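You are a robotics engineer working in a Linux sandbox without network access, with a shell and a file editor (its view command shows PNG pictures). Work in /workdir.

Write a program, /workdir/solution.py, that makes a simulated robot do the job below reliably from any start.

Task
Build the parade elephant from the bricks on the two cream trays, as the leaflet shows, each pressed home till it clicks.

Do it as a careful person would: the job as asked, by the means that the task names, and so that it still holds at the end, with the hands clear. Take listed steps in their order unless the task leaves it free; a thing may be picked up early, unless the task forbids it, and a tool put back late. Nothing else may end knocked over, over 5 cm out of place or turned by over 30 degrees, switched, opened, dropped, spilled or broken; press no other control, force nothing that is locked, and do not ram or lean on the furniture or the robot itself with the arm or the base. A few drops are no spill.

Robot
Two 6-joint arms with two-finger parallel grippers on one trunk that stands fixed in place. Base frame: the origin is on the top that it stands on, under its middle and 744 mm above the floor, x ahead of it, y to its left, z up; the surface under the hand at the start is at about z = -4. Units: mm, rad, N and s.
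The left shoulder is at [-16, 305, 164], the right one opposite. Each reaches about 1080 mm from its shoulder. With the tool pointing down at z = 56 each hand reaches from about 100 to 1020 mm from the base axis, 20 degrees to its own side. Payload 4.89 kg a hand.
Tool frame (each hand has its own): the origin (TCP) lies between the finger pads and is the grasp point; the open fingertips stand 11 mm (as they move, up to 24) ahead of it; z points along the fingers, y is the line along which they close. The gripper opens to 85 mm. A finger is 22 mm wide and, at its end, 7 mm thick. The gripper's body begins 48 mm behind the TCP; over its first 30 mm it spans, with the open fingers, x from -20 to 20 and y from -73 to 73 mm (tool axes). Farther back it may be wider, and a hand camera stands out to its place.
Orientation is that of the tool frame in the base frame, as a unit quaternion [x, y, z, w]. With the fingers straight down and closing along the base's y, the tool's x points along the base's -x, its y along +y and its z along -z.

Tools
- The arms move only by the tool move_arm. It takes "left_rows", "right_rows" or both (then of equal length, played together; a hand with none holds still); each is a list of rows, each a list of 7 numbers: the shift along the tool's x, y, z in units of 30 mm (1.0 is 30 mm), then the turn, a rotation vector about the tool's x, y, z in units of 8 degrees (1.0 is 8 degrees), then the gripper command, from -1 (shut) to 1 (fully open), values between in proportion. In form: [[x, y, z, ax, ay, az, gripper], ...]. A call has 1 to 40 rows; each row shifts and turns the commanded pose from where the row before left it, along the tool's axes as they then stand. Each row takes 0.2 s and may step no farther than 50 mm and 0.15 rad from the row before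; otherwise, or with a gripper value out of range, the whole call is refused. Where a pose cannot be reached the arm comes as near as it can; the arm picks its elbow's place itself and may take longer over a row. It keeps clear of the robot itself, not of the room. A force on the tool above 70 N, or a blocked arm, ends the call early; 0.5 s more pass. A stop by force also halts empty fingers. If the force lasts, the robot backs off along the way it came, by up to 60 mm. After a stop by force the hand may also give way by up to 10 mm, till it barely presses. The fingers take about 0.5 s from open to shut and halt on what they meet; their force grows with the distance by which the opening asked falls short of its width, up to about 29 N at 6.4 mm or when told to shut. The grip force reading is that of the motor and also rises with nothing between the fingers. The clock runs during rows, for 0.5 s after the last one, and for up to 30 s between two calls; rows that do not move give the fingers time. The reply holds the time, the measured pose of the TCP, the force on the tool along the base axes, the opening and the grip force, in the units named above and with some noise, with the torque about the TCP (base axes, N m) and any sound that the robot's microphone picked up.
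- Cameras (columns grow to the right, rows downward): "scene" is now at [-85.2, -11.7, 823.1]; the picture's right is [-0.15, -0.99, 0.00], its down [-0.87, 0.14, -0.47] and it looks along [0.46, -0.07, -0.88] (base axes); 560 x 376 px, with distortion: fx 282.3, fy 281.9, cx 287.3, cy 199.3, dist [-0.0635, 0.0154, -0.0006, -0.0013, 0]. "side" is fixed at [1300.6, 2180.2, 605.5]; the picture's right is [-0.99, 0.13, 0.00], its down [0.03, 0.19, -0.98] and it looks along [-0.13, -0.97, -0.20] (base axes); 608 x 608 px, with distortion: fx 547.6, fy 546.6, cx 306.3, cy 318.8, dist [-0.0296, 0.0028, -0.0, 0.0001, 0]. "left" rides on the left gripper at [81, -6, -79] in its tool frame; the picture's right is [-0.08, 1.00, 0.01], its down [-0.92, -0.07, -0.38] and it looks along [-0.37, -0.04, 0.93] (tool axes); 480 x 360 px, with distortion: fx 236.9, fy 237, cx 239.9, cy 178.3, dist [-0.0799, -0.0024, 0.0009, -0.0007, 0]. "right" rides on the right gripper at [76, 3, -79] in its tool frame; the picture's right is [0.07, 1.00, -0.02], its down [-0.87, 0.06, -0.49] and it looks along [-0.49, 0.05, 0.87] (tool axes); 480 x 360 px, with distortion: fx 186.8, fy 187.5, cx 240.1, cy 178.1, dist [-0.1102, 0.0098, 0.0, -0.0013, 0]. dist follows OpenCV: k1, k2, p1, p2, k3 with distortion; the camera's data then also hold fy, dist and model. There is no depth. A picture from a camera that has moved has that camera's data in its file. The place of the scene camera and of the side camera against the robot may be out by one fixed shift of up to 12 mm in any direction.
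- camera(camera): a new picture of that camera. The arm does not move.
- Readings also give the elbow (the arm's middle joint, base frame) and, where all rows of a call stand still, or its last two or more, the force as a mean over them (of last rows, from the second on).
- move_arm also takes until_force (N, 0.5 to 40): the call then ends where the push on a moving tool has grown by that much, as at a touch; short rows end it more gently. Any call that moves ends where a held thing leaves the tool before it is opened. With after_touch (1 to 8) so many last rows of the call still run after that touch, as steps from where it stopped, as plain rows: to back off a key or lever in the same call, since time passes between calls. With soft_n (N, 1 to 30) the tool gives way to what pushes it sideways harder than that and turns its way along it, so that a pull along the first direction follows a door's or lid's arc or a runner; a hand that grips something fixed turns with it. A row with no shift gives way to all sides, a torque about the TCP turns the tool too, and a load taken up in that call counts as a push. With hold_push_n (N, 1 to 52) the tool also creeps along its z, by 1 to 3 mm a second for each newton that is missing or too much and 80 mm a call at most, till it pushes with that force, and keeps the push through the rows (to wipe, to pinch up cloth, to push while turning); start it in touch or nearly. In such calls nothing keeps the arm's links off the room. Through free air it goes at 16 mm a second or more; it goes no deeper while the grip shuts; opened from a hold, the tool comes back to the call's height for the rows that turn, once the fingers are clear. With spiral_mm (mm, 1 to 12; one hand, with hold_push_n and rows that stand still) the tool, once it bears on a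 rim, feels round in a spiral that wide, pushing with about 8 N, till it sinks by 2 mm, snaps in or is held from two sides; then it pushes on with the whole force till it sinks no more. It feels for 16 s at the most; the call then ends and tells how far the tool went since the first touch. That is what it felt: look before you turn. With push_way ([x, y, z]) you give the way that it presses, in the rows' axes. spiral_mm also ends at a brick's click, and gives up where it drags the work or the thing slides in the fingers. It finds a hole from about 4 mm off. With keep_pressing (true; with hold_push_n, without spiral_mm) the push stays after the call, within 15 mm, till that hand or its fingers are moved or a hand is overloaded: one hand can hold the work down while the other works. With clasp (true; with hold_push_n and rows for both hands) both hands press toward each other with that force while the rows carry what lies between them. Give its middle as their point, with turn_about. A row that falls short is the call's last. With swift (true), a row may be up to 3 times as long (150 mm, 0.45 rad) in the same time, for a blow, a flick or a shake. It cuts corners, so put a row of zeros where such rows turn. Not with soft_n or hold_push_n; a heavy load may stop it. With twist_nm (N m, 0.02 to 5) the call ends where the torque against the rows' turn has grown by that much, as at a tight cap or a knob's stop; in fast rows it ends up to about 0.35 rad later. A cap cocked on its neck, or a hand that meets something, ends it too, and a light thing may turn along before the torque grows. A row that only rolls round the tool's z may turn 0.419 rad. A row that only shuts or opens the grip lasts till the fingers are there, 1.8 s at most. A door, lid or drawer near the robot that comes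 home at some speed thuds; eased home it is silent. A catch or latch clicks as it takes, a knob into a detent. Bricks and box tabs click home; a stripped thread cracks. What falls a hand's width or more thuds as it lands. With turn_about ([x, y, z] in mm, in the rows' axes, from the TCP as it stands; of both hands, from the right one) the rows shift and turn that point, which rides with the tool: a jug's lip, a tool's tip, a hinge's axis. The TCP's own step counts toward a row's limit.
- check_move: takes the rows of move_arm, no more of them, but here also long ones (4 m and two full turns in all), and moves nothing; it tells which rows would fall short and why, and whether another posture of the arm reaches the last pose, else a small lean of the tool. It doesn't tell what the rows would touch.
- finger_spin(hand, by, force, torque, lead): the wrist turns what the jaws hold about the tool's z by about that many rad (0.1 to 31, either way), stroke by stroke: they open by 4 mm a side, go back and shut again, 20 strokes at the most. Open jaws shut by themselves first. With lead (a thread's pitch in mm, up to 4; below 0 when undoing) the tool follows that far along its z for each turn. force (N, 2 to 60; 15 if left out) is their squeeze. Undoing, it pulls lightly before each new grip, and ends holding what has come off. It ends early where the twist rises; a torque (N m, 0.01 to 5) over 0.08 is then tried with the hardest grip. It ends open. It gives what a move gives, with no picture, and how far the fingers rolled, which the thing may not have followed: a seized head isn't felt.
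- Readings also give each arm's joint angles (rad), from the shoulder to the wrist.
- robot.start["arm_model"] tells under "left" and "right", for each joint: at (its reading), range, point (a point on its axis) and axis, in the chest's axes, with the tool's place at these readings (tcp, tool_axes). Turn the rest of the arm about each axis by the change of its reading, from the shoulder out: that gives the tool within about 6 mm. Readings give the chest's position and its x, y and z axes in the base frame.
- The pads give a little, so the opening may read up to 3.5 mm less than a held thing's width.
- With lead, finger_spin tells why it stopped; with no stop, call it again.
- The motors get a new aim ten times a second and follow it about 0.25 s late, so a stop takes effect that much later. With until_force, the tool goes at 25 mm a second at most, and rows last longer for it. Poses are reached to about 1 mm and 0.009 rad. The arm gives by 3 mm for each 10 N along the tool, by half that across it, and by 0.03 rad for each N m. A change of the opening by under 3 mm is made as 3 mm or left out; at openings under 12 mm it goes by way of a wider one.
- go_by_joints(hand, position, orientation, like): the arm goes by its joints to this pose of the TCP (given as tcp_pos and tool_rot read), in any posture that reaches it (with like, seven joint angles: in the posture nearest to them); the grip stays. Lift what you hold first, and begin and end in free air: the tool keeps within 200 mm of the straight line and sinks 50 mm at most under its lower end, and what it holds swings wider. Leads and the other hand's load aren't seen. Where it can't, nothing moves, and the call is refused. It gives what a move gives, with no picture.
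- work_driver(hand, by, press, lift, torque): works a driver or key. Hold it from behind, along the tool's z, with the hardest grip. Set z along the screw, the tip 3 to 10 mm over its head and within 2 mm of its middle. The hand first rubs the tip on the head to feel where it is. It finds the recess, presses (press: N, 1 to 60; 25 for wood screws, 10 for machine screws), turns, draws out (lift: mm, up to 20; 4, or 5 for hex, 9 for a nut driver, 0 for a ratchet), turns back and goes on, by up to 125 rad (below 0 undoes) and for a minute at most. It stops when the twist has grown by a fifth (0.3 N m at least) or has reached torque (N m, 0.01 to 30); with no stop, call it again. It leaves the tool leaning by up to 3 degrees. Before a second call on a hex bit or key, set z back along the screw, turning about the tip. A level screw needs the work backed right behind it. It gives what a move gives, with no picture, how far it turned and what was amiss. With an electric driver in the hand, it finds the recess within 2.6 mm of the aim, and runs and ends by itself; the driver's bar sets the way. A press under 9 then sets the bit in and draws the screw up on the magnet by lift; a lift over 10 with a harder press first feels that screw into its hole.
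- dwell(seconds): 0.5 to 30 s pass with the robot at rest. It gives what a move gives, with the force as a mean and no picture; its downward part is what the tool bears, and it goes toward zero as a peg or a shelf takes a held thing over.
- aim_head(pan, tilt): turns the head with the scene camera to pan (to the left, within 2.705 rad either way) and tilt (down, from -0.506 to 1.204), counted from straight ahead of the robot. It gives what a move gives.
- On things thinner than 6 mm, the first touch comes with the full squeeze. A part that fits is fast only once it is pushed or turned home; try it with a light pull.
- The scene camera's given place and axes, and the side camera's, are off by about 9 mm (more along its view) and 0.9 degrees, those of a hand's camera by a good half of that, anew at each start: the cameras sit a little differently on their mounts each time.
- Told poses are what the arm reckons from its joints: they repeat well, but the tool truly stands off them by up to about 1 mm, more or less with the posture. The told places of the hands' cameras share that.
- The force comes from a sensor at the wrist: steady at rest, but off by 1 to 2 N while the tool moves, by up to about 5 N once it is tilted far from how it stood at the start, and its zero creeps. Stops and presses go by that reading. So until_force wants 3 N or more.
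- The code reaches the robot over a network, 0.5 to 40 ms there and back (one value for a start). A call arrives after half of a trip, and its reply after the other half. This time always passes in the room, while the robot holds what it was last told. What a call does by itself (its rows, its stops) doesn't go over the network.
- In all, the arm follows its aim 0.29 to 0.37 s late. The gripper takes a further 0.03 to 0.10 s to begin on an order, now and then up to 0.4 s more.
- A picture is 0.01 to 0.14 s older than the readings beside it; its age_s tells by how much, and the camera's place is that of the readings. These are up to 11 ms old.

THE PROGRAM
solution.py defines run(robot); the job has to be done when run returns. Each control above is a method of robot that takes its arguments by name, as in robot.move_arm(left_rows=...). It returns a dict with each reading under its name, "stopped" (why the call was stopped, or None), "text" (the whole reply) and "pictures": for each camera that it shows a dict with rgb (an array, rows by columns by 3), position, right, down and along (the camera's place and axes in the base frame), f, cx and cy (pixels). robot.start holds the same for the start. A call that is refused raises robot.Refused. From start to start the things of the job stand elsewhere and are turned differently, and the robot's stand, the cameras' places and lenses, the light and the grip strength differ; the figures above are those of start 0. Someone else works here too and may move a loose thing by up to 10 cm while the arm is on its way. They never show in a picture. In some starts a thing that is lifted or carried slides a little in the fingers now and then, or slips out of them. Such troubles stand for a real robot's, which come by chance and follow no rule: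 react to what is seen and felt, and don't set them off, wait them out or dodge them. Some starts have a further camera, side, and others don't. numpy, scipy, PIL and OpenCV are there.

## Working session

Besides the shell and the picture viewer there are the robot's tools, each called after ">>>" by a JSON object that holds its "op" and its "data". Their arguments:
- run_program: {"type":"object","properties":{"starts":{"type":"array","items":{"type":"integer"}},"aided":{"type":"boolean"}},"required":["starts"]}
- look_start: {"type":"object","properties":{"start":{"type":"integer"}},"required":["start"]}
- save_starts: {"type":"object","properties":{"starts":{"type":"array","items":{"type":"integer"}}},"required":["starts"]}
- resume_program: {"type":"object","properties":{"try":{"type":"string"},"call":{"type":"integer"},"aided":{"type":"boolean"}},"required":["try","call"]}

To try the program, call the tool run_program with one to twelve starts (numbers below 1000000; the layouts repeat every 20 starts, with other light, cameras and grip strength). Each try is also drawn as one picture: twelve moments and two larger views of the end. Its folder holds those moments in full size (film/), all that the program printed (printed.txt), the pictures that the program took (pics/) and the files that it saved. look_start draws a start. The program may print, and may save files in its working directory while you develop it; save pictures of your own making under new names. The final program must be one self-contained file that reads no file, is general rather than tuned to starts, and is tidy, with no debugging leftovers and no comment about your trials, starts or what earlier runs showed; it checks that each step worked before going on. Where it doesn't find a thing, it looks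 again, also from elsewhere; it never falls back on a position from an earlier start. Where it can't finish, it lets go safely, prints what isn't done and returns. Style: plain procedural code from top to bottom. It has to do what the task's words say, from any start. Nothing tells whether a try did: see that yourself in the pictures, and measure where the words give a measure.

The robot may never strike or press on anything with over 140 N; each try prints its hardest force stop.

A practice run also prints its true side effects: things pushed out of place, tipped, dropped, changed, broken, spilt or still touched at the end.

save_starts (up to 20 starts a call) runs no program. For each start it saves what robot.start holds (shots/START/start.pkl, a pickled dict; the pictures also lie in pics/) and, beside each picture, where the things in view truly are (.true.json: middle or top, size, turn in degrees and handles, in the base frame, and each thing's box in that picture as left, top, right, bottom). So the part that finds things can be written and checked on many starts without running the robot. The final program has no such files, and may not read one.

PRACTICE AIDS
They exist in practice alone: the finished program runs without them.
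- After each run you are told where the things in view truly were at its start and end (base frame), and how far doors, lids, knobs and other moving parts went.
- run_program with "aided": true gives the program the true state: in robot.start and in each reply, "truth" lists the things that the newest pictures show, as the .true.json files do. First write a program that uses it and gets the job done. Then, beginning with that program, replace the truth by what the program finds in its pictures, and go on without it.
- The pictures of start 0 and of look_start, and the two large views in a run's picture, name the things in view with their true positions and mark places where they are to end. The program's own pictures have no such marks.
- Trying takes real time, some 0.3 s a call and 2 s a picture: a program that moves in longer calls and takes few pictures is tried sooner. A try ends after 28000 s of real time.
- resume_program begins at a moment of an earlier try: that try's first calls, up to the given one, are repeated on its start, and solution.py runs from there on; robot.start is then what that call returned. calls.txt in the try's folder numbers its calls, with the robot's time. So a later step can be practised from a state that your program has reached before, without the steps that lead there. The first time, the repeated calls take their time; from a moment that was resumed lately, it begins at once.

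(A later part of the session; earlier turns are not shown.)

```bash
cd /workdir && sed -n 900,1413p solution.py
```

```text
        over = hand_pose(apply(frame((*spot, scene['table']), (0, 0, yaw)), (beyond, 0, height)), yaw, tilt)
        if norm(over[:2, 3] - scene['plate'][:2, 3]) < 170:
            over[2, 3] = max(over[2, 3], safe_height(scene) - 10, floor_at(scene, spot) + 65)
        if len(views) == 2 or any(abs(wrap(heading(view['tool']) - yaw)) < 35 for view in views) or not go(scene, arm, over):
            continue
        views.append(look(arm))
        for other in scene['loose']:
            middle = middle_of(other['kind'], other['pose'])[:2]
            near = norm(middle - spot) < 80 and studs_in_view(views[-1], [(other['kind'], other['pose'])]).all()
            if other is part or (near and not other['likeness']):
                found = identify(views if other is part else views[-1:], look_alikes(other['kind']), (*middle, floor_at(scene, middle)))
                other.update(found if found['likeness'] > least and stands_apart(scene, found, other) else {'likeness': 0.0})
        if part['likeness'] > 0.7 and part['tries'] < 2:
            break
    return part['likeness'] > 0


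# ---------------------------------------------------------------- taking parts

# how the hand may lean about the line along which it closes; to put a part down it may also lean across that line
TILTS = [0, 15, 30, 45, 55, 68, -15, -25, -35, -60]
LEANS = [hand_pose((0, 0, 0), 0, tilt) for tilt in TILTS[:-2]] + [frame(turn=(roll, 0, 0)) @ DOWN for roll in (48, -48)]
# the least cosine of a part's lean at which it counts as standing on its underside
UPRIGHT = 0.8
# where to seek a part that has slid in the fingers: along the tool's x and z, and turned about its y
SLIPS = [(0, 0, 0), (0, 4, 0), (0, -4, 0), (4, 0, 0), (-4, 0, 0), (0, 8, 0), (0, 3, 12), (0, 3, -12)]


def along_edges(corners):
    """Points along the lines between all pairs of corners."""
    pairs = np.array(list(itertools.combinations(corners, 2)))
    return np.vstack([np.linspace(a, b, int(norm(b - a) / 2.5) + 2) for a, b in pairs])


def obstacles(scene, ignored=None):
    """Points on everything that stands on the table."""
    parts = [(part['kind'], part['pose']) for part in scene['loose'] if part is not ignored]
    points = [apply(pose, along_edges(with_studs(kind))) for kind, pose in parts + placed(scene['plate'], scene['built'])]
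    points += [along_edges(solid) for solid in MAST_FOOT]
    for tray in scene['trays'].values():
        half = tray['width'] / 2
        side = box(np.arange(-half, half, 2), (half - 2, half + 2), scene['table'] + np.array([TRAY_FLOOR + 3, TRAY_RIM]))
        points += [apply(tray['pose'] @ frame(turn=(0, 0, turn)), side) for turn in range(0, 360, 90)]
    return np.vstack(points)


def room_round(solids, pose, points):
    """The least distance of the points from these solids, given by their planes in the frame pose."""
    spread = 1 + norm(pose[:2, 2])
    local = apply(inv(pose), points[norm(points[:, :2] - pose[:2, 3], axis=1) < (60 + points[:, 2]) * spread])
    return min((local @ planes[:, :3].T + planes[:, 3]).max(1).min(initial=50) for planes in solids)


@functools.cache
def hand_planes(opening):
    return [planes_of(solid) for solid in hand_solids(opening)]


def leans_safely(arm, tool):
    """Whether the wrist stays off the arm's base, up from the table and away from what stands beyond the trays."""
    wrist, spot = apply(tool, (0, 0, -250))[:2], tool[:2, 3]
    return (norm(wrist - arm['base']) > max(240, norm(spot - arm['base']) + (-110 if tool[2, 2] < -0.5 else 130))
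            and (np.abs(wrist) < np.maximum(np.abs(spot) + 70, (450, 480))).all())


def awkwardness(kind, held, lean):
    """How ill a lean of the hand suits to put a held part down: by the part's lean, before and after it is let go."""
    up = (lean @ held)[2, :3]
    before, after = np.degrees(np.arccos(np.clip([up[2], toppled(kind, tuple(up.round(2)))[2]], -1, 1)))
    return before ** 2 / 90 + 45 * round(after / 45) + 30 * (lean[2, 2] > -0.5)


def as_it_lies(part):
    """A frame in the middle of the face that the part lies on, z upward, and the part's size along its axes."""
    turns = [frame(turn=turn) for turn in Rotation.create_group('O').as_rotvec(degrees=True)]
    turn = max(turns, key=lambda turn: (part['pose'] @ turn)[2, 2] + np.trace(turn) / 1000)
    corners = apply(inv(turn), with_studs(part['kind']))
    low, high = corners.min(0), corners.max(0)
    return part['pose'] @ turn @ frame((*(low + high)[:2] / 2, low[2])), high - low


def next_place(scene):
    """The kind of the part that the leaflet asks for next, and its pose on the plate."""
    _, kind, x, y, layer, turn = LEAFLET[len(scene['built']) - 1]
    return kind, frame((x * PITCH, y * PITCH, KINDS['base'][3] + layer * BRICK), (0, 0, turn))


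def handiest_place(scene, arm, held):
    """The next place, turned half round if the part allows it and the wrist rolls less then, and that roll."""
    kind, place = next_place(scene)
    places = [place @ frame(turn=(0, 0, turn)) for turn in (0, 180) if turn % symmetry(kind) == 0]
    rolls = [abs(wrist_angle(arm, scene['plate'] @ place @ inv(held))[1]) for place in places]
    return places[np.argmin(rolls)], min(rolls)


def grasps_of(scene, arm, part):
    """The ways to take a part with room for the fingers, the best first.  A direct one allows building it in at once."""
    kind, sloped, upright = part['kind'], KINDS[part['kind']][4], part['pose'][2, 2] > UPRIGHT
    pose, size = as_it_lies(part)
    floor = apply(part['pose'], with_studs(kind))[:, 2].min()
    points = obstacles(scene, part)
    points = points[norm(points[:, :2] - pose[:2, 3], axis=1) < 160 + 2 * points[:, 2]]
    grasps = []
    for turn in range(0, 360, 90):
        length, width = size[1::-1] if turn % 180 else size[:2]
        yaw = wrap(yaw_of(pose) + turn)
        if width > 70 or (abs(yaw) > 110 and pose[0, 3] > 280):
            continue
        by_lip = sloped and abs((inv(part['pose']) @ pose @ frame(turn=(0, 0, turn)))[1, 1]) < 0.5
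        shifts = {0, -4, 4} | {sign * round(length / 2 - end) for sign in (1, -1) for end in (8, 16)}
        depths = (1.2,) if size[2] < 12 or (by_lip and upright) else (6.5, 10.5) if size[2] < 25 else (size[2] - 20, size[2] - 16)
        for shift, depth, gap, tilt in itertools.product(shifts, depths, (5, 2.5), TILTS):
            lean = np.sin(np.radians(tilt))
            tool = (pose @ frame(turn=(0, 0, turn)) @ hand_pose((shift - 5 * lean, 0, depth + 11 * abs(lean)), 0, tilt)
                    @ frame((0, 0, -tip_ahead(width))))
            if not leans_safely(arm, tool) or apply(tool, np.vstack(hand_solids(width + 2 * gap)))[:, 2].min() < floor + 1:
                continue
            room = room_round(hand_planes(width + 2 * gap), tool, points)
            held = inv(tool) @ part['pose'] @ frame(turn=(0, 0, turn * (symmetry(kind) == 90)))
            direct = (upright and not tilt and abs(shift) <= 4 - 4 * sloped and (turn % 180 == 0 or symmetry(kind) == 90)
                      and handiest_place(scene, arm, held)[1] < WRIST_RANGE - 10)
            cost = (8 * (not direct) + abs(shift) / 4 + (depth != depths[0]) + 2 * (gap < 5) + abs(tilt) / 10 + 6 * by_lip
                    + abs(yaw) / 180 + 2 * max(0, 3 - room) + min(awkwardness(kind, held, lean) for lean in LEANS) / 2)
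            if room > 0.8:
                grasps.append({'tool': tool, 'held': held, 'opening': width + 2 * gap, 'width': width, 'direct': direct, 'cost': cost})
    return sorted(grasps, key=lambda grasp: grasp['cost'])


def take(scene, arm, part):
    """Takes the part in the best way that the arm reaches.  Gives that grasp, or None if there is none."""
    for grasp in grasps_of(scene, arm, part)[:150]:
        way = route(arm, raised(grasp['tool'], 25), safe_height(scene), [grasp['tool']])
        if way:
            break
    else:
        return None
    arm['opening'] = grasp['opening']
    if follow(arm, way):
        spot = frame(part['pose'][:3, 3])
        seen, likeness = fit([look(arm)], [(part['kind'], inv(spot) @ part['pose'])], spot)
        if likeness > 0.45 and norm((seen - spot)[:3, 3]) < 3 and not press(arm, 25, 5, 3):
            move(arm, [arm['aim']], rest=0)
            set_grip(arm, 0)
            x, _, z = apply(inv(arm['tool']) @ seen @ inv(spot), grasp['tool'][:3, 3])
            held = frame((x, 0, z)) @ grasp['held']
            arm['load'] = {'kind': part['kind'], 'width': grasp['width'], 'pose': held, 'gripped': held}
            if not still_held(arm):
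                set_grip(arm, grasp['opening'])
    back_off(arm, raised(arm['aim'], 40))
    if still_held(arm):
        scene['loose'] = [other for other in scene['loose'] if other is not part]
    return grasp


def slide_free(scene, arm, part):
    """Slides a part away from what hems it in, with the fingertips on its studs."""
    kind, points = part['kind'], obstacles(scene, part)
    solid = [planes_of(with_studs(kind))]

    def room_along(shift):
        rooms = [room_round(solid, frame(shift * share) @ part['pose'], points) for share in (0.25, 0.5, 0.75, 1)]
        return min(rooms[-1], 20) + 10 * min(*rooms, 0) - norm(shift) / 20

    shift = max((apply(frame(turn=(0, 0, way)), (far, 0, 0)) for way in range(0, 360, 15) for far in (15, 25, 40)), key=room_along)
    corners = apply(part['pose'], with_studs(kind))
    summit = corners[corners[:, 2] > corners[:, 2].max() - 2].mean(0)
    tools = [hand_pose(summit + (0, 0, 11 * np.sin(np.radians(tilt))), yaw_of(as_it_lies(part)[0]) + turn, tilt)
             @ frame((11 * (tilt > 0), 0, -tip_ahead(ON_STUDS))) for tilt in (0, 15, 30) for turn in range(0, 360, 90)]
    arm['opening'] = ON_STUDS
    for tool in tools:
        if (abs(heading(tool)) < 110 and leans_safely(arm, tool) and room_round(hand_planes(ON_STUDS), tool, points) > 0
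                and follow(arm, route(arm, raised(tool, 12), safe_height(scene), [tool, frame(shift) @ tool]))):
            if press(arm, 16, 3.5):
                move(arm, [frame(shift) @ arm['aim']], 3, hold_push_n=5, push_way=(-tool[2, :3]).tolist())
                arm['aim'] = arm['tool']
                part['pose'] = frame(shift) @ part['pose']
            back_off(arm, raised(arm['aim'], 30))
            return


def still_held(arm):
    if arm['load'] and not -3.5 < arm['width'] - arm['load']['width'] < 1.5:
        arm['load'] = None
    return arm['load'] is not None


def beside_held(arm, view):
    return without(view, [(arm['load']['kind'], view['tool'] @ arm['load']['pose'])]) if arm['load'] else view


def measure_held(scene, arm, view):
    """Measures how the part sits in the fingers: as it was gripped, unless a slip explains the view better."""
    load = arm['load']
    spot, camera = (view['tool'] @ load['pose'])[:3, 3], view['pose'][:2, 3]
    view = without(view, [(kind, pose) for kind, pose in placed(scene['plate'], scene['built'])
                          if pose[2, 3] + KINDS[kind][3] > spot[2] and norm(pose[:2, 3] - camera) < norm(spot[:2] - camera)])
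    middle = view['tool'] @ frame(apply(load['gripped'], (0, 0, KINDS[load['kind']][3] / 2)))
    parts = [(load['kind'], inv(middle) @ view['tool'] @ load['gripped'])]
    pose, likeness = fit([view], parts, middle, (0.3, 5, 0.02, 0.05, 0.1, 0.2))
    for x, z, pitch in SLIPS:
        slipped, score = fit([view], parts, middle @ frame((x, 0, z), (0, pitch, 0)), (5, 5, 5, 0.05, 5, 0.2), (2, 1))
        slip = inv(middle) @ slipped
        if score > max(likeness + (0.04 if slip[2, 3] > 1.5 + abs(slip[0, 3]) else 0.12), 0.5) and (np.abs(slip[:3, 3]) < (10, 2, 12)).all():
            pose, likeness = slipped, score
            load['gripped'] = inv(view['tool']) @ pose @ parts[0][1]
        if likeness > ALIKE:
            break
    load['pose'] = inv(view['tool']) @ pose @ parts[0][1] if likeness > 0.35 else load['gripped']


def let_go(arm):
    set_grip(arm, min(arm['width'] + 8, OPEN))
    arm['load'] = None
    back_off(arm, arm['aim'] @ frame((0, 0, -35)))


def set_down(scene, arm, taker, lean):
    """Puts the held part down on a free spot of the taker's tray.  Tells whether the hand is empty."""
    kind, tray = arm['load']['kind'], scene['trays'][taker['name']]
    lying = lean @ arm['load']['pose']
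    lowest = np.vstack([apply(lying, with_studs(kind)), apply(lean, np.vstack(hand_solids(arm['load']['width'])))])[:, 2].min()
    lean = frame((*-middle_of(kind, lying)[:2], -lowest)) @ lean
    points, cells = obstacles(scene), GRID[::8, ::8]
    spots = cells[(tray_depth(tray, cells) > 25) & (norm(cells - taker['base'], axis=-1) > 275)]
    spots = sorted(spots, key=lambda spot: -norm(points[:, :2] - spot, axis=1).min())
    options = []
    for spot, yaw in itertools.product(spots[:25], range(-100, 101, 20)):
        tool = frame((*spot, floor_at(scene, spot)), (0, 0, yaw)) @ lean
        part = {'kind': kind, 'pose': tool @ arm['load']['pose'], 'likeness': ALIKE, 'tries': -1}
        room = min(room_round([planes_of(with_studs(kind))], part['pose'], points),
                   room_round(hand_planes(42), as_it_lies(part)[0] @ hand_pose((0, 0, 24), 0), points),
                   room_round(hand_planes(arm['load']['width'] + 8), tool, points))
        # a slope that lies crosswise to the robot can be taken again from either end
        lengthwise = abs(part['pose'][0, 0]) * KINDS[kind][4]
        if leans_safely(arm, tool) and room > 0:
            options.append((abs(yaw) / 30 + 8 * lengthwise - min(room, 15), tool, part))
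    for _, tool, part in sorted(options, key=lambda option: option[0])[:60]:
        arrived = follow(arm, route(arm, raised(tool, 20), safe_height(scene) + 10, [tool]))
        if not still_held(arm):
            return True
        if arrived:
            press(arm, 26, 3.5, 1.5)
            scene['loose'].append(part)
            let_go(arm)
            return True
    return False


def put_by(scene, arm, taker):
    """Puts the held part down as upright as can be, on the taker's tray or, if there is no room, on the other one."""
    leans = sorted(LEANS, key=lambda lean: awkwardness(arm['load']['kind'], arm['load']['pose'], lean))
    takers = sorted(scene['arms'], key=lambda other: other is not taker)
    if not any(set_down(scene, arm, other, lean) for lean in leans for other in takers):
        raise RuntimeError(f"there is no room to put the {arm['load']['kind']} down")


def make_room(scene, arm, part):
    """Frees a part that the fingers cannot get round: by turns a neighbour is taken away, or it is slid aside."""
    def gap(other):
        return room_round([planes_of(with_studs(part['kind']))], part['pose'], along_edges(corners_of(other)))

    for other in sorted(scene['loose'], key=gap) if part['tries'] % 2 else []:
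        if other is not part and gap(other) < 25 and inspect(scene, arm, other) and take(scene, arm, other) and arm['load']:
            put_by(scene, arm, arm)
            return
    slide_free(scene, arm, part)


def fetch(scene, kind):
    """Gets a part of this kind into a hand, held so that it can be built in, and gives that arm."""
    def effort(part):
        on_plate = norm((part['pose'] - scene['plate'])[:2, 3]) < 100
        return part['tries'] - 2 * on_plate - (part['likeness'] > 0) / 2 - part['pose'][0, 3] / 2000

    for _ in range(30):
        parts = [part for part in scene['loose'] if kind in ([part['kind']] if part['likeness'] else look_alikes(part['kind']))]
        if not parts:
            survey(scene)
            continue
        part = min(parts, key=effort)
        part['tries'] += 1
        spot = middle_of(part['kind'], part['pose'])[:2]
        arms = sorted(scene['arms'], key=lambda arm: -tray_depth(scene['trays'][arm['name']], spot))
        arm = arms[part['tries'] % 5 == 4]
        take_turn(scene, arm)
        if part['tries'] % 5 == 3:
            survey(scene)
        elif part['tries'] % 7 == 6 or not inspect(scene, arm, part):
            scene['false spots'].append(spot)
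            survey(scene)
        elif part['kind'] == kind or part['pose'][2, 2] < UPRIGHT:
            grasp = take(scene, arm, part)
            if grasp is None:
                make_room(scene, arm, part)
            elif arm['load'] and grasp['direct']:
                return arm
            elif arm['load']:
                put_by(scene, arm, arm)
    raise RuntimeError(f'no {kind} could be taken')


# ---------------------------------------------------------------- building

# how far above its seat a part stands when it first touches the studs, and when it has gone in
TOUCHING, SUNK = (3.2, 4.7), 2.2
# the shifts from the measured place, along the tool's x and y, that are tried one after the other till a part goes in
NUDGES = [(0, 0), (0, 0), (-1, 0), (1, 0), (0, 0.8), (0, -0.8), (-2, 0), (2, 0), (-1.2, 1), (-1.2, -1), (1.2, 1), (1.2, -1), (0, 0)]


def track_plate(scene, arm, view):
    """Measures the plate with what is built on it.  Tells whether it lies about where it was thought to be."""
    before = raised(scene['plate'], scene['table'] - scene['plate'][2, 3])
    view = beside_held(arm, view)
    pose, likeness = max((fit([view], scene['built'], before, FLAT, scales) for scales in [(1,), (4, 2, 1)]), key=lambda result: result[1])
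    if likeness < 0.7 or len(scene['built']) < 4:
        other, score = find_plate([view], scene['built'], scene['table'])
        if score > likeness and (norm((other - pose)[:3, 3]) > 4 or abs(wrap(yaw_of(other) - yaw_of(pose), 180)) > 4):
            return False
    moved = norm(apply(pose, shape('base')[0]) - apply(before, shape('base')[0]), axis=1).max()
    if likeness > 0.5 and moved < 8:
        scene['plate'] = pose
    return scene['plate'] is pose


def away_from_neighbours(scene, kind, place):
    """A small shift, in the plate's axes, that keeps a part off the walls beside its place on its way down."""
    own = apply(place, shape(kind)[0])
    shift = np.zeros(2)
    for other, pose in scene['built']:
        corners = apply(pose, shape(other)[0])
        gaps = np.maximum(corners.min(0) - own.max(0), own.min(0) - corners.max(0))[:2]
        if abs(pose[2, 3] - place[2, 3]) < 1 and gaps.max() < 1:
            shift[gaps.argmax()] = 2 * np.sign((place - pose)[gaps.argmax(), 3])
    return shift


def studs_under(scene, kind, place):
    """How many studs go into the part on its place."""
    studs = np.vstack([apply(inv(place) @ pose, shape(other)[2]) for other, pose in scene['built']])
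    return int((np.abs(studs) < (*shape(kind)[0].max(0)[:2], 1)).all(1).sum())


def pressing_spots(scene, kind, place, shift):
    """Where fingertips press a part straight down: on its studs over each part below it, or on a slope's ridge."""
    own, height, spots = shape(kind)[0], KINDS[kind][3], set()
    if KINDS[kind][4] and kind != EAR and not shift:
        return [(9, 0, height)]
    for other, pose in scene['built']:
        corners = apply(inv(place) @ pose, shape(other)[0])
        low, high = np.maximum(corners.min(0), own.min(0)), np.minimum(corners.max(0), own.max(0))
        if abs(corners[:, 2].max()) < 1 and (high - low)[:2].min() > 1:
            spots.add(-6 if KINDS[kind][4] else round((low[0] + high[0]) / 2))
    return [(x + shift, 0, height + STUD_HEIGHT) for x in sorted(spots)]


def seat(scene, arm):
    """Sets the held part on its place and presses it in.  Tells whether it is there to be let go of."""
    load, kind = arm['load'], arm['load']['kind']
    place, roll = handiest_place(scene, arm, load['pose'])
    clicks, nudges = arm['clicks'], [(place @ inv(load['pose']))[:2, :2] @ nudge for nudge in NUDGES]

    def over(height, shift=(0, 0)):
        return scene['plate'] @ frame((*shift, height)) @ place @ inv(load['pose'])

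    def offsets():
        """How far each corner of the part stands from where it belongs, in the plate's axes."""
        return apply(inv(scene['plate']) @ arm['tool'] @ load['pose'], shape(kind)[0] * (1, 1, 0)) - apply(place, shape(kind)[0] * (1, 1, 0))

    def measure(held_too=True):
        view = look(arm)
        if still_held(arm) and held_too:
            measure_held(scene, arm, view)
        return still_held(arm) and track_plate(scene, arm, view)

    def ready():
        """Whether the part still sits straight enough, and far enough out for the fingertips to stay off what is below."""
        tips = apply(inv(load['pose']), box((-11, 11), [0], [tip_ahead(load['width'])]))
        return -load['pose'][2, 2] > 0.94 and tips[:, 2].min() > (STUD_HEIGHT if place[2, 3] < BRICK else -0.5)

    if roll > WRIST_RANGE or not (go(scene, arm, over(40)) and measure() and ready()):
        return False
    if not follow(arm, [over(30, away_from_neighbours(scene, kind, place))], 10):
        return False
    if press(arm, 19, 6, 3) and offsets()[:, 2].mean() > 14:
        return False
    allowed = 0.8
    while nudges and still_held(arm):
        follow(arm, [raised(arm['aim'], 3), over(9, nudges[0]), over(6.5, nudges[0])], 3)
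        if not press(arm, 10, 4, 0.6):
            return False
        height = offsets()[:, 2].mean()
        if arm['clicks'] == clicks and height > SUNK:
            surprise = np.clip(height, *TOUCHING) - height
            for key in ('pose', 'gripped'):
                load[key] = load[key] @ frame((0, 0, surprise))
            seen = measure(abs(surprise) > 0.5)
            miss = norm(offsets()[:, :2] - nudges[0], axis=1).max()
            if seen and miss > allowed and allowed < 1.5:
                allowed += 0.2
                continue
        going_in = max(SUNK, offsets()[:, 2].mean() - 1.5)
        for harder in (0, 5, 10, 15):
            press(arm, 20, 9 + 1.5 * studs_under(scene, kind, place) + harder)
            if arm['clicks'] > clicks:
                return True
            if harder and not -SUNK < offsets()[:, 2].mean() < going_in:
                break
        height = offsets()[:, 2].mean()
        if not measure():
            return False
        if max(height, offsets()[:, 2].mean(), np.ptp(offsets()[:, 2]) / 2) < SUNK:
            return True
        if not ready():
            return False
        nudges, allowed = nudges[1:], 0.8
    return still_held(arm)


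def press_on(scene, arm, spot, clear, force):
    """Presses with the shut fingertips on a spot given on the plate.  Gives how much higher it was met."""
    top = scene['plate'] @ spot @ frame((0, 0, tip_ahead(0)))
    tool = min((top @ hand_pose((0, 0, 0), yaw) for yaw in (0, 180)), key=lambda tool: abs(wrap(heading(tool) - heading(arm['aim']))))
    follow(arm, [raised(tool, clear)] * 3 + [raised(tool, 7)], 10)
    press(arm, 32, force, 1.5)
    height = arm['tool'][2, 3] - tool[2, 3]
    back_off(arm, raised(arm['aim'], clear - height))
    return height


def press_home(scene, arm, kind, place, clicks):
    """Presses on a part that has not yet clicked, ever harder.  Gives how far it stands too high.

    An ear overhangs and may lever the legs loose; pressing on the far end of the red brick levers them back.
    """
    heights = []
    for shift, force in [(0, 20), (-4, 26), (4, 32), (0, 40), (0, 40)]:
        if arm['clicks'] > clicks or min(heights, default=0) < -SUNK:
            break
        set_grip(arm, 0)
        if arm['clicks'] == clicks or kind != EAR:
            heights = [press_on(scene, arm, place @ frame(spot), 18, force) for spot in pressing_spots(scene, kind, place, shift)]
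        for force in (20, 26, 32):
            if arm['clicks'] < clicks and kind == EAR:
                end = frame((dict(scene['built'])[BLANKET][0, 3], -26 * np.sign(place[1, 3]), place[2, 3]), turn_of(place))
                press_on(scene, arm, raised(end, STUD_HEIGHT), 18 + BRICK, force)
    return 0.0 if arm['clicks'] > clicks else np.mean(heights or [0.0])


def build_in(scene, kind, place):
    """Fetches a part and presses it home on its place.  Tells whether it clicked."""
    for _ in range(8):
        arm = fetch(scene, kind)
        clicks, seated = arm['clicks'], seat(scene, arm)
        for _ in range(3):
            if not seated and still_held(arm):
                seek_plate(scene, arm)
                seated = still_held(arm) and seat(scene, arm)
        if seated:
            move(arm, [raised(arm['aim'], -1.5)], rest=0)
            let_go(arm)
            if abs(press_home(scene, arm, kind, place, clicks)) < SUNK:
                scene['built'].append((kind, place))
                return arm['clicks'] > clicks
        if still_held(arm):
            put_by(scene, arm, next(other for other in scene['arms'] if other is not arm))
            continue
        spot = arm['tool'][:2, 3]
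        below = {'kind': kind, 'pose': frame((*spot, floor_at(scene, spot)), (0, 0, heading(arm['tool']))), 'likeness': 0.0, 'tries': 0}
        scene['loose'].append(below)
        if not inspect(scene, arm, below):
            survey(scene)
    raise RuntimeError(f'the {kind} did not go in')


def build(scene):
    """Works through the leaflet and has a last look at the whole."""
    for step, kind, *_ in LEAFLET[len(scene['built']) - 1:]:
        if not build_in(scene, *next_place(scene)):
            print(f'Step {step}: the {kind} sits on its place, but no click was heard.')
    arm = min(scene['arms'], key=lambda arm: norm((arm['tool'] - scene['plate'])[:2, 3]))
    set_grip(arm, OPEN)
    seek_plate(scene, arm)


def withdraw(scene, arm):
    """Puts down what the hand still holds and takes it clear of the work."""
    try:
        if still_held(arm):
            put_by(scene, arm, arm)
    except RuntimeError:
        press(arm, arm['aim'][2, 3] - scene['table'], 4)
        let_go(arm)
    park(arm)


def run(robot):
    scene = {'arms': [make_arm(robot, 'left'), make_arm(robot, 'right')], 'table': 0.0, 'built': alone('base'),
             'trays': {}, 'loose': [], 'surveys': 0, 'false spots': []}
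    try:
        for arm in scene['arms']:
            park(arm)
        for _ in range(3):
            for arm in scene['arms']:
                calibrate(scene, arm)
            if np.ptp([arm['table'] for arm in scene['arms']]) < 2:
                break
        survey(scene)
        build(scene)
        print('The elephant is built.')
    except (RuntimeError, robot.Refused) as trouble:
        missing = [f'{kind} (step {step})' for step, kind, *_ in LEAFLET[len(scene['built']) - 1:]]
        print(f"Stopped: {trouble}.  Not done: {', '.join(missing) or 'the last check'}.")
    for arm in sorted(scene['arms'], key=lambda arm: arm['load'] is not None):
        withdraw(scene, arm)
```

```bash
cd /workdir && cat dev/clean.py && cat dev/dbg.py | head -60 && grep -n "=====" runs/032_start57/out.txt | tail -4 && awk '/=====.*orange/,0' runs/032_start57/out.txt | cut -c1-220 | head -90
```

```text
"""Builds /workdir/solution.py from the dev sources without the debug lines."""
import re, ast, subprocess
src = ''.join(open(f'/workdir/dev/{p}.py').read() for p in ('p1_model', 'p2_find', 'p3_move', 'p4_job'))
src, n = re.subn(r"        else:\n            say\('  NOT TAKEN'.*\n", '', src); assert n == 1
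drop = re.compile(r"\s*(say\(|tag\(|keep\(|grasps\[-1\]\['dbg'\]|if 'before' in globals|if other is part and len\(views\) == 2: say)")
src = ''.join(l for l in src.splitlines(True) if not drop.match(l))
src = src.replace('step, kind, *where in', 'step, kind, *_ in').replace('for cost, tool, part in sorted(options', 'for _, tool, part in sorted(options')
assert not re.search(r'\b(say|tag|keep|six)\(', src)
open('/workdir/solution.py', 'w').write(src)
tree = ast.parse(src)
names = [n.id for n in ast.walk(tree) if isinstance(n, ast.Name) and isinstance(n.ctx, ast.Load)]
for node in tree.body:
    defined = [node.name] if isinstance(node, ast.FunctionDef) else [n.id for n in ast.walk(node) if isinstance(n, ast.Name) and isinstance(n.ctx, ast.Store)] if isinstance(node, ast.Assign) else []
    for d in defined:
        if d not in names and d != 'run': print('unused', d)
    if isinstance(node, ast.FunctionDef):
        loads = {n.id for n in ast.walk(node) if isinstance(n, ast.Name) and isinstance(n.ctx, ast.Load)}
        for d in {n.id for n in ast.walk(node) if isinstance(n, ast.Name) and isinstance(n.ctx, ast.Store)} | {a.arg for a in node.args.args}:
            if d not in loads and d != '_': print('unused local', node.name, d)
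print(len(src.splitlines()), 'lines, longest', max(map(len, src.splitlines())))

# ---- debugging wrapper (not part of the final program)
import pickle, traceback, time as _time
np.set_printoptions(precision=2, suppress=True, linewidth=200)
LOG, OUT, LAST = [], [], {}
def say(*a):
    OUT.append(f"[{len(LOG)}|{LAST.get('n',0)}] " + ' '.join(('%.2f' % x if isinstance(x, (float, np.floating)) else str(x)) for x in a))
def six(T): return np.r_[T[:3, 3], turn_of(T)]
class Spy:
    def __init__(s, r): s.r = r; s.start = r.start; s.Refused = r.Refused; LAST['read'] = r.start; LAST['n'] = 0
    def go_by_joints(s, **k): LAST['n'] += 1; say('BY JOINTS'); return s.r.go_by_joints(**k)
    def check_move(s, **k): LAST['n'] += 1; return s.r.check_move(**k)
    def move_arm(s, **k):
        LAST['n'] += 1
        r = s.r.move_arm(**k); LAST['read'] = r
        if r.get('heard'): say('HEARD', r['heard'])
        if r['stopped'] and 'until_force' not in k: say('STOPPED', r['stopped'][:250])
        return r
    def camera(s, camera):
        LAST['n'] += 1
        r = s.r.camera(camera=camera); LAST['truth'] = r.get('truth')
        LOG.append(dict(r, cam=camera, tag='', n=LAST['n'], read={k: v for k, v in LAST['read'].items() if k not in ('pictures', 'arm_model', 'truth', 'text')}))
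        return r
_look = look
def look(arm):
    v = _look(arm); LOG[-1]['corr'] = arm['correction']; LOG[-1]['blur'] = arm['blur']; v['id'] = len(LOG) - 1; return v
def tag(name, **k):
    LOG[-1]['tag'] = name; LOG[-1].update(k)
STATES = {}
def keep(scene):
    robots = [a.pop('robot') for a in scene['arms']]
    STATES[LAST['n']] = pickle.dumps(scene)
    for a, r in zip(scene['arms'], robots): a['robot'] = r
RESUME = None
def resumed(robot):
    LAST['n'] = RESUME[0]
    scene = pickle.loads(RESUME[1])
    for a in scene['arms']:
        a['robot'] = robot
        if RESUME[2] and 'left_tcp_pos' in robot.start: note(a, robot.start); a['aim'] = a['tool']
    for p in scene['loose']: p.setdefault('tries', 0)
    if RESUME[2]: LAST['n'] = RESUME[2]
    if 'before' in globals(): before(scene)
    build(scene)
_run = run
def run(robot):
    t = _time.process_time()
    try: (resumed if RESUME else _run)(Spy(robot))
    except Exception: say(traceback.format_exc()); print(traceback.format_exc()[-600:])
    say('END time', LAST['read']['time'], 'cpu', _time.process_time() - t)
    pickle.dump(LOG, open('log.pkl', 'wb')); pickle.dump(STATES, open('states.pkl', 'wb')); open('out.txt', 'w').write('\n'.join(OUT) + '\n')
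251:[92|453] ===== 8 yellow 2x2 -1 0 4
290:[100|490] ===== 8 grey slope 4 0 4
305:[105|515] ===== 9 orange plate -1 0 5
373:[122|579] ===== 9 red plate 2 0 5
[105|515] ===== 9 orange plate -1 0 5
[106|520] inspect orange plate [ 462.67 -287.41  127.1 ] 0.89
[106|521] grasp (180, 0, 1.2, 5, 0, np.float64(3.0)) True
[107|523]   pre [ 0.61  0.24 -0.   -0.   -0.    0.06] 0.82
[107|526]   gripped 31.60 [ 0.79 -0.37  0.66 -0.05 -0.1  -0.08]
[108|530]   held [-0.04  0.    0.    0.03 -0.25 -0.09] 0.74
[108|530]      slip [-0.49  0.08  0.58  0.02 -0.93 -0.03] 0.75
[108|530]   plate [ 1.79 -0.49  0.04] 0.80
[108|534]   touch [-0.42  0.    3.79] 0 [0.  0.6 1.3]
[109|535]   plate [0.54 0.07 0.07] 0.78
[109|535]   miss 1.07 [-0.96 -0.05  3.79] True
[109|537]   touch [0.1  0.11 4.79] 0 [-0.1  0.5  0.8]
[110|538]   plate [-0.24 -0.09  0.12] 0.77
[110|538]   miss 0.49 [0.33 0.23 4.7 ] True
[110|539]   PRESS orange plate 15.00 (0.0, 0.0) [0.43 0.25 4.6 ] 0 [0.1 0.7 1.2]
[110|540]   PRESS orange plate 20.00 (0.0, 0.0) [0.55 0.18 4.6 ] 0 [0.2 0.8 1.1]
[111|541]   held [ 0.16  0.11 -0.    0.01 -0.31 -0.05] 0.78
[111|541]      slip [-0.01  0.13  0.2   0.   -0.7  -0.01] 0.78
[111|541]   plate [-0.04 -0.01 -0.02] 0.76
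[111|541]   seen after [0.71 0.38 4.61]
[111|543]   touch [0.37 0.51 4.71] 0 [-0.1  0.6  1. ]
[112|544]   plate [ 0.07 -0.01  0.02] 0.77
[112|544]   miss 0.65 [0.3  0.52 4.7 ] True
[112|545]   PRESS orange plate 15.00 (0.0, 0.0) [0.29 0.54 4.6 ] 0 [0.1 0.4 1.2]
[112|546]   PRESS orange plate 20.00 (0.0, 0.0) [0.47 0.39 4.5 ] 0 [0.  0.5 1.6]
[113|547]   held [ 0.07  0.6  -0.02  0.04 -0.57 -0.05] 0.77
[113|547]      slip [ 0.08  0.59 -0.1   0.04 -0.9   0.  ] 0.77
[113|547]   plate [ 0.33 -0.02 -0.05] 0.76
[113|547]   seen after [0.62 0.29 4.52]
[113|549]   touch [-0.14 -0.73  4.51] 0 [0.2 0.6 0.9]
[114|550]   plate [-0.31  0.08  0.01] 0.77
[114|550]   miss 0.33 [ 0.17 -0.81  4.51] True
[114|551]   PRESS orange plate 15.00 (-0.0, -1.0) [ 0.29 -0.89  4.51] 0 [0.  0.6 1.2]
[114|552]   PRESS orange plate 20.00 (-0.0, -1.0) [ 0.39 -0.86  4.51] 0 [0.5 0.6 1.4]
[115|553]   held [-0.08  0.14 -0.02  0.04 -0.57 -0.07] 0.77
[115|553]      slip [ 0.08  0.1  -0.29  0.04 -0.76 -0.01] 0.77
[115|553]   plate [ 0.04 -0.04  0.02] 0.76
[115|553]   seen after [-0.11 -0.96  4.51]
[115|555]   touch [0.06 0.93 4.41] 0 [-0.2  0.4  1. ]
[116|556]   plate [-0.13  0.04 -0.  ] 0.78
[116|556]   miss 0.30 [0.19 0.89 4.41] True
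[116|557]   PRESS orange plate 15.00 (0.0, 1.0) [0.28 0.87 4.32] 0 [0.3 0.6 0.9]
[116|558]   PRESS orange plate 20.00 (0.0, 1.0) [0.4  0.8  4.32] 0 [0.2 0.5 1.3]
[117|559]   held [-0.11  0.34 -0.02  0.04 -0.6  -0.07] 0.77
[117|559]      slip [ 0.02  0.31 -0.26  0.04 -0.85  0.01] 0.78
[117|559]   plate [ 0.14 -0.16 -0.01] 0.77
[117|559]   seen after [0.47 0.92 4.32]
[117|561]   touch [ 0.91 -0.1   4.52] 0 [0.1 0.1 1.2]
[118|562]   plate [0.32 0.08 0.  ] 0.75
[118|562]   miss 0.29 [ 0.6  -0.18  4.52] True
[118|563]   PRESS orange plate 15.00 (0.8, -0.0) [ 0.7  -0.16  4.52] 0 [0.  0.3 1.5]
[118|564]   PRESS orange plate 20.00 (0.8, -0.0) [ 0.89 -0.11  4.42] 0 [0.  0.4 1.6]
[119|565]   held [-0.14  0.41 -0.03  0.03 -0.58 -0.14] 0.77
[119|565]      slip [ 0.12  0.36 -0.45  0.04 -0.65 -0.07] 0.77
[119|565]   plate [ 0.05  0.01 -0.  ] 0.75
[119|565]   seen after [ 0.9  -0.16  4.42]
[119|567]   touch [-0.51  0.12  3.82] 0 [0.1 0.5 0.9]
[120|568]   plate [-0.62  0.39 -0.02] 0.77
[120|568]   miss 1.02 [ 0.11 -0.27  3.82] True
[120|570]   touch [-0.51  0.61  4.32] 0 [0.2 0.5 0.6]
[121|571]   plate [-0.26  0.01  0.34] 0.78
[121|571]   miss 1.01 [-0.24  0.69  4.32] True
[121|573]   touch [-0.76 -0.06  4.52] 0 [-0.1  0.2  1.1]
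[122|574]   plate [-0.02 -0.16  0.04] 0.79
[122|574]   miss 0.27 [-0.74  0.11  4.52] True
[122|575]   PRESS orange plate 15.00 (-0.8, 0.0) [-0.48  0.09  0.52] 0 [0.5 0.2 0.7]
[122|576] HEARD click
[122|576]   PRESS orange plate 20.00 (-0.8, 0.0) [-0.46 -0.01  0.22] 1 [0.6 0.2 0.8]
[122|579] ===== 9 red plate 2 0 5
[123|584] inspect red plate [346.87 212.05  75.76] 0.91
[123|585] grasp (270, 0, 1.2, 5, 0, np.float64(16.5)) True
[124|587]   pre [ 0.77 -0.24 -0.   -0.    0.   -0.08] 0.88
[124|590]   gripped 31.60 [-0.65  0.01  0.62  0.23 -0.03 -0.1 ]
[125|594]   held [-0.15 -0.08 -0.   -0.   -0.03 -0.04] 0.71
[125|594]      slip [ 1.74 -0.17 -2.85  0.   -1.17 -0.  ] 0.71
[125|594]   plate [-1.42  0.44 -0.15] 0.85
[125|598]   touch [ 0.79 -0.1   4.9 ] 0 [-0.2 -0.2  2.5]
[126|599]   plate [-0.34  0.42 -0.18] 0.83
[126|599]   miss 1.24 [ 1.13 -0.41  4.7 ] True
[126|601]   touch [ 0.08 -0.36  3.5 ] 0 [-1.1  0.3  2.1]
[127|602]   plate [ 0.07 -0.36 -0.04] 0.83
[127|602]   miss 0.06 [0.01 0.03 3.5 ] True
[127|603] HEARD click
[127|603]   PRESS red plate 15.00 (0.0, 0.0) [-0.35 -0.05  0.2 ] 1 [-0.1 -0.3  2. ]
[128|610] seek plate [284.2   22.29  -6.81   0.     0.    76.5 ] 0.87
[128|612] END time 1019.50 cpu 127.30
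```

```bash
cd /workdir && awk '/=====.*red plate/,0' runs/032_start47/out.txt | cut -c1-220 | head -40; echo; awk '/=====.*grey slope/,/=====.*pink/' runs/032_start58/out.txt | cut -c1-220 | head -50
```

```text
[103|577] ===== 9 red plate 2 0 5
[104|582] inspect red plate [410.09 141.81  46.  ] 0.92
[104|583] grasp (270, 0, 1.2, 5, 0, np.float64(13.0)) True
[105|585]   pre [-0.1  -0.05 -0.    0.    0.    0.16] 0.87
[105|588]   gripped 31.50 [-0.38  0.35  0.07  0.02 -0.26 -0.06]
[106|592]   held [ 0.14 -0.8   0.01 -0.01  0.07  0.18] 0.72
[106|592]      slip [-1.53 -0.78  2.13 -0.01 -0.87  0.28] 0.73
[106|592]   plate [-0.5  -0.31 -0.53] 0.81
[106|596]   touch [ 0.05 -0.02  3.69] 0 [ 1.   0.2 -0.4]
[107|597]   plate [-0.41  0.79 -0.06] 0.77
[107|597]   miss 0.91 [ 0.47 -0.78  3.69] True
[107|599]   touch [-0.39  0.26  4.69] 0 [-0.8  0.9  1.2]
[108|600]   plate [ 0.09 -0.13 -0.17] 0.78
[108|600]   miss 0.74 [-0.48  0.48  4.69] True
[108|601]   PRESS red plate 15.00 (0.0, 0.0) [-0.33  0.37  4.69] 0 [0.  0.6 1.5]
[108|602]   PRESS red plate 20.00 (0.0, 0.0) [-0.34  0.27  4.69] 0 [-0.1  0.9  1.2]
[109|603]   held [ 0.19 -0.96  0.01  0.    0.03 -0.08] 0.67
[109|603]      slip [ 1.53 -0.73 -4.88 -0.01 -8.49  0.13] 0.45
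[109|603]   plate [ 0.08 -0.12 -0.02] 0.78
[109|603]   seen after [-0.47  0.24  4.69]
[109|605]   touch [ 0.51 -0.25  3.59] 0 [1.1 0.9 0.6]
[110|606]   plate [ 0.25  0.6  -0.2 ] 0.78
[110|606]   miss 0.85 [ 0.26 -0.74  3.59] True
[110|608] HEARD pop
[110|608]   touch [ 0.38 -0.29  3.89] -1 [0.3 0.7 1.4]
[110|609] HEARD click, click
[110|609]   PRESS red plate 15.00 (0.0, 0.0) [ 0.36 -0.64  0.59] 1 [0.5 0.3 1. ]
[111|616] seek plate [231.88 -57.52   0.14   0.     0.     1.66] 0.81
[111|618] END time 920.70 cpu 99.89

[92|432] ===== 6 grey slope -3 0 3
[93|437] inspect grey slope [393.58 320.84  25.14] 0.80
[94|440] FALLEN grey slope [393.74 320.81  10.39] [-0. -0.  1.] 0.80
[94|440] inspect grey slope [393.74 320.81  25.21] 0.80
[94|441] grasp (0, 0, 6.5, 5, 0, np.float64(25.2)) True
[95|443]   pre [ 0.34 -0.38 -0.    0.   -0.    0.37] 0.79
[95|446]   gripped 31.60 [-0.45  0.12 -0.14 -0.09 -0.14 -0.08]
[96|450]   held [-0.33  0.25 -0.01 -0.01 -0.01  0.43] 0.81
[96|450]      slip [ 0.59  0.19 -1.46 -0.    0.01  0.36] 0.82
[96|450]   plate [ 1.21 -1.21 -0.38] 0.77
[96|454]   touch [-0.01 -0.07  3.21] 0 [-1.4  1.3  0.2]
[97|455]   plate [ 1.39  0.12 -0.16] 0.71
[97|455]   miss 1.45 [-1.4  -0.32  3.21] True
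[97|457]   touch [-0.52  0.18  3.21] 0 [-1.4  1.  -0.5]
[98|458]   plate [ 0.73  0.86 -0.08] 0.72
[98|458]   miss 1.50 [-1.24 -0.75  3.21] True
[98|459] HEARD pop
[98|460]   touch [-0.27 -0.23  3.21] -1 [-1.3  0.7 -0.4]
[98|461] HEARD click
[98|461]   PRESS grey slope 15.00 (0.0, 0.0) [-0.6  -0.09  0.31] 0 [-2.1  0.9  1.2]
[98|462]   PRESS grey slope 20.00 (0.0, 0.0) [-0.8  -0.01 -0.09] 0 [-1.4  0.3  0.5]
[98|463]   PRESS grey slope 25.00 (0.0, 0.0) [-0.85  0.07 -0.49] 0 [-1.9  0.   0.2]
[98|464]   PRESS grey slope 30.00 (0.0, 0.0) [-1.22  0.02 -0.59] 0 [-1.9 -0.1  0.1]
[99|465]   held [-0.73 -0.55 -0.   -0.   -0.06  0.08] 0.00
[99|465]      slip [  3.37  -1.22  -1.06  -0.   -12.51   0.11] 0.00
[99|465]      slip [  4.93  -0.12   2.22   0.   -24.     0.  ] 0.00
[99|465]      slip [ 0.34  0.09 -2.62 -0.    3.43  0.07] 0.00
[99|465]      slip [ 5.41 -0.52  0.25 -0.   -3.58 -0.  ] 0.00
[99|465]      slip [-1.83 -1.15 -0.92 -0.    5.4   0.11] 0.00
[99|465]      slip [ 0.  0.  8. -0.  0. -0.] 0.00
[99|465]      slip [ 0. -0.  3.  0. 12. -0.] 0.00
[99|465]      slip [  5.07  -1.11   0.64  -0.01 -28.4    0.1 ] 0.00
[99|465]   plate [0.13 0.66 0.07] 0.71
[99|465]   seen after [-1.01 -0.34 -0.6 ]
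[99|471]   top [-57.    0.   82.8] 20 [-0.72 -0.1   0.12 -0.13  0.29  0.02] 0.00 4
[99|475] HEARD click
[99|475]   top [-38.   -0.   87.3] 26 [-0.27 -0.39  0.62 -0.03  0.25  0.13] 0.00 5
[99|476] ===== 7 pink slope 2 -1 4
[119|584] ===== 8 grey slope 4 0 4
[120|591] inspect grey slope [ 178.1  -283.92  149.64] 0.86
[121|596] FALLEN grey slope [ 178.17 -283.75   10.89] [-0.  0.  1.] 0.87
[121|596] inspect grey slope [ 178.17 -283.75  149.66] 0.87
[121|813] grasp (270, 4, 1.2, 2.5, 15, np.float64(2.8)) False
[122|815]   pre [ 0.02  0.07 -0.    0.    0.   -0.45] 0.79
[122|818]   gripped 31.60 [-0.25  0.42 -0.57 -0.18 -0.13 -0.01]
[122|821] set down [ 317.01 -236.     28.8    -0.   -165.     -0.  ] -15.00 0.00 15.00
[122|822]    at [-1.27  0.3  -0.24  0.24  0.06 -0.08]
[123|827] inspect grey slope [ 308.55 -235.33   89.76] 0.88
[123|828] grasp (0, 0, 6.5, 5, 0, np.float64(50.0)) True
[124|830]   pre [-0.34 -0.01  0.    0.   -0.    0.31] 0.82
```

```bash
cd /workdir && cat > /tmp/s.py <<'E'
import re,glob,numpy as np
rows=[];lifted=[]
for f in sorted(glob.glob('runs/03[02]_*/out.txt')+glob.glob('runs/02[289]_*/out.txt')):
    L=open(f).read().splitlines(); kind=None
    for i,l in enumerate(L):
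        if '=====' in l: kind=l.split('=====')[1].strip()
        m=re.search(r'touch \[([^\]]*)\]',l)
        if not m: continue
        h=float(m.group(1).split()[2]); miss=None; res='lift'; pop=False
        for k in L[i+1:i+30]:
            if ' touch ' in k or '=====' in k: break
            mm=re.search(r'miss ([\d.]+)',k)
            if mm: miss=float(mm.group(1))
            if 'pop' in k: pop=True
            mm=re.search(r'PRESS.*\) \[([^\]]*)\]',k)
            if mm: res='in' if float(mm.group(1).split()[2])<2.2 else 'fail'
        if miss is not None: rows.append((h,miss,res,kind,f,pop))
print(len(rows))
for lo,hi in [(0,2.8),(2.8,3.2),(3.2,3.5),(3.5,3.8),(3.8,4.0),(4.0,4.2),(4.2,4.5),(4.5,5),(5,30)]:
    r=[x for x in rows if lo<=x[0]<hi]
    print(lo,hi,{k:sum(x[2]==k for x in r) for k in('in','fail','lift')},'lift misses',sorted(round(x[1],1) for x in r if x[2]=='lift'))
print([(x[0],x[1],x[2],x[3],x[4][5:16]) for x in rows if x[5]])
E
python3 /tmp/s.py
```

```text
592
0 2.8 {'in': 2, 'fail': 0, 'lift': 2} lift misses [1.0, 1.3]
2.8 3.2 {'in': 24, 'fail': 1, 'lift': 4} lift misses [0.9, 1.1, 1.3, 1.4]
3.2 3.5 {'in': 78, 'fail': 1, 'lift': 18} lift misses [0.8, 0.8, 0.8, 0.8, 0.9, 0.9, 1.0, 1.0, 1.1, 1.1, 1.1, 1.1, 1.2, 1.3, 1.3, 1.4, 1.5, 1.7]
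3.5 3.8 {'in': 181, 'fail': 5, 'lift': 33} lift misses [0.8, 0.8, 0.8, 0.8, 0.9, 0.9, 0.9, 0.9, 0.9, 0.9, 0.9, 0.9, 1.0, 1.0, 1.0, 1.0, 1.0, 1.0, 1.1, 1.1, 1.1, 1.1, 1.1, 1.1, 1.1, 1.1, 1.2, 1.2, 1.2, 1.2, 1.3, 1.4, 1.4]
3.8 4.0 {'in': 69, 'fail': 1, 'lift': 17} lift misses [0.8, 0.8, 0.8, 0.9, 0.9, 1.0, 1.0, 1.0, 1.1, 1.1, 1.2, 1.3, 1.4, 1.4, 1.5, 1.6, 1.6]
4.0 4.2 {'in': 14, 'fail': 4, 'lift': 6} lift misses [0.8, 0.8, 1.1, 1.1, 1.3, 1.6]
4.2 4.5 {'in': 13, 'fail': 15, 'lift': 8} lift misses [0.8, 0.9, 0.9, 1.0, 1.1, 1.4, 2.0, 3.3]
4.5 5 {'in': 18, 'fail': 30, 'lift': 29} lift misses [0.8, 0.8, 0.8, 0.9, 0.9, 0.9, 0.9, 0.9, 0.9, 1.0, 1.0, 1.0, 1.0, 1.0, 1.0, 1.1, 1.1, 1.2, 1.2, 1.2, 1.2, 1.3, 1.4, 1.5, 1.5, 2.0, 2.1, 2.3, 2.5]
5 30 {'in': 4, 'fail': 4, 'lift': 11} lift misses [0.9, 1.1, 1.1, 1.5, 1.5, 1.6, 1.9, 2.0, 2.2, 2.8, 3.0]
[(3.59, 0.85, 'lift', '9 red plate 2 0 5', '032_start47'), (3.21, 1.5, 'lift', '6 grey slope -3 0 3', '032_start58')]
```

```bash
cd /workdir && awk 'length>120 {print NR": "$0}' solution.py; grep -n "allowed" dev/p4_job.py
```

```text
133:     """Which of a part's own directions ends upward if it is let go with this one upward; its top is the heavier side."""
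241:         shade[under] = np.where((inward.min(-1) > WALL) & ((from_tube < TUBE[0]) | (from_tube > TUBE[1])), 9, shade[under])
345:     rgb, rays, free = (cv2.resize(view[key].astype(np.float32), None, fx=1 / factor, fy=1 / factor, interpolation=cv2.INTER_AREA)
441:         turned = cv2.remap(ridge, ((cells[..., 1::-1] - GRID[0, 0, ::-1]) / CELL).astype(np.float32), None, cv2.INTER_LINEAR)
444:             sides = np.array([np.roll(lines[axis], shift, axis) for axis in (0, 1) for shift in (width // 2, -width // 2)])
531:     around = cv2.copyMakeBorder(edges, *[border] * 4, cv2.BORDER_CONSTANT)[tuple(slice(s.start, s.stop + 2 * border) for s in area)]
576:                 parts.append({'kind': kind, 'pose': frame((*spot, floor_at(scene, spot)), (0, 0, yaw)), 'likeness': 0.0, 'tries': 0})
727:     return make_view(reply['pictures'][arm['name']], arm['tool'], min(arm['width'], OPEN), arm['correction'], arm['blur'])
823:         if error > 0.6 or not go(scene, arm, hand_pose(plate[:3, 3] + (0, 0, 48), bearing + wrap(yaw_of(plate) + 45 - bearing, 90))):
842:     table = cells_near(np.vstack(corners + [box([30], (-300, 300), [0])]) - (wider, 0, 0), 20 + wider) & (GRID[..., 0] > 10 - wider / 2)
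874:         if known['likeness'] and known['kind'] in look_alikes(part['kind']) and norm((known['pose'] - part['pose'])[:2, 3]) < 7:
898:     for yaw, beyond, height, tilt in [(0, 35, 85, 0), (outward, 55, 80, 15), (outward, 80, 95, 30), (outward, 100, 110, 40),
899:                                       (70, 20, 85, 0), (-70, 20, 85, 0), (outward + 40, 50, 95, 30), (outward - 40, 50, 95, 30)]:
903:         if len(views) == 2 or any(abs(wrap(heading(view['tool']) - yaw)) < 35 for view in views) or not go(scene, arm, over):
910:                 found = identify(views if other is part else views[-1:], look_alikes(other['kind']), (*middle, floor_at(scene, middle)))
911:                 other.update(found if found['likeness'] > least and stands_apart(scene, found, other) else {'likeness': 0.0})
937:     points = [apply(pose, along_edges(with_studs(kind))) for kind, pose in parts + placed(scene['plate'], scene['built'])]
941:         side = box(np.arange(-half, half, 2), (half - 2, half + 2), scene['table'] + np.array([TRAY_FLOOR + 3, TRAY_RIM]))
996:     """The ways to take a part with room for the fingers, the best first.  A direct one allows building it in at once."""
1010:         depths = (1.2,) if size[2] < 12 or (by_lip and upright) else (6.5, 10.5) if size[2] < 25 else (size[2] - 20, size[2] - 16)
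1015:             if not leans_safely(arm, tool) or apply(tool, np.vstack(hand_solids(width + 2 * gap)))[:, 2].min() < floor + 1:
1019:             direct = (upright and not tilt and abs(shift) <= 4 - 4 * sloped and (turn % 180 == 0 or symmetry(kind) == 90)
1021:             cost = (8 * (not direct) + abs(shift) / 4 + (depth != depths[0]) + 2 * (gap < 5) + abs(tilt) / 10 + 6 * by_lip
1024:                 grasps.append({'tool': tool, 'held': held, 'opening': width + 2 * gap, 'width': width, 'direct': direct, 'cost': cost})
1063:     shift = max((apply(frame(turn=(0, 0, way)), (far, 0, 0)) for way in range(0, 360, 15) for far in (15, 25, 40)), key=room_along)
1095:                           if pose[2, 3] + KINDS[kind][3] > spot[2] and norm(pose[:2, 3] - camera) < norm(spot[:2] - camera)])
1102:         if score > max(likeness + (0.04 if slip[2, 3] > 1.5 + abs(slip[0, 3]) else 0.12), 0.5) and (np.abs(slip[:3, 3]) < (10, 2, 12)).all():
1120:     lowest = np.vstack([apply(lying, with_studs(kind)), apply(lean, np.vstack(hand_solids(arm['load']['width'])))])[:, 2].min()
1162:         if other is not part and gap(other) < 25 and inspect(scene, arm, other) and take(scene, arm, other) and arm['load']:
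1175:         parts = [part for part in scene['loose'] if kind in ([part['kind']] if part['likeness'] else look_alikes(part['kind']))]
1206: NUDGES = [(0, 0), (0, 0), (-1, 0), (1, 0), (0, 0.8), (0, -0.8), (-2, 0), (2, 0), (-1.2, 1), (-1.2, -1), (1.2, 1), (1.2, -1), (0, 0)]
1213:     pose, likeness = max((fit([view], scene['built'], before, FLAT, scales) for scales in [(1,), (4, 2, 1)]), key=lambda result: result[1])
1266:         return apply(inv(scene['plate']) @ arm['tool'] @ load['pose'], shape(kind)[0] * (1, 1, 0)) - apply(place, shape(kind)[0] * (1, 1, 0))
1275:         """Whether the part still sits straight enough, and far enough out for the fingertips to stay off what is below."""
1321:     tool = min((top @ hand_pose((0, 0, 0), yaw) for yaw in (0, 180)), key=lambda tool: abs(wrap(heading(tool) - heading(arm['aim']))))
1340:             heights = [press_on(scene, arm, place @ frame(spot), 18, force) for spot in pressing_spots(scene, kind, place, shift)]
1343:                 end = frame((dict(scene['built'])[BLANKET][0, 3], -26 * np.sign(place[1, 3]), place[2, 3]), turn_of(place))
1367:         below = {'kind': kind, 'pose': frame((*spot, floor_at(scene, spot)), (0, 0, heading(arm['tool']))), 'likeness': 0.0, 'tries': 0}
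584:    allowed = 0.8
598:            if seen and miss > allowed and allowed < 1.5:
599:                allowed += 0.2
617:        nudges, allowed = nudges[1:], 0.8
```

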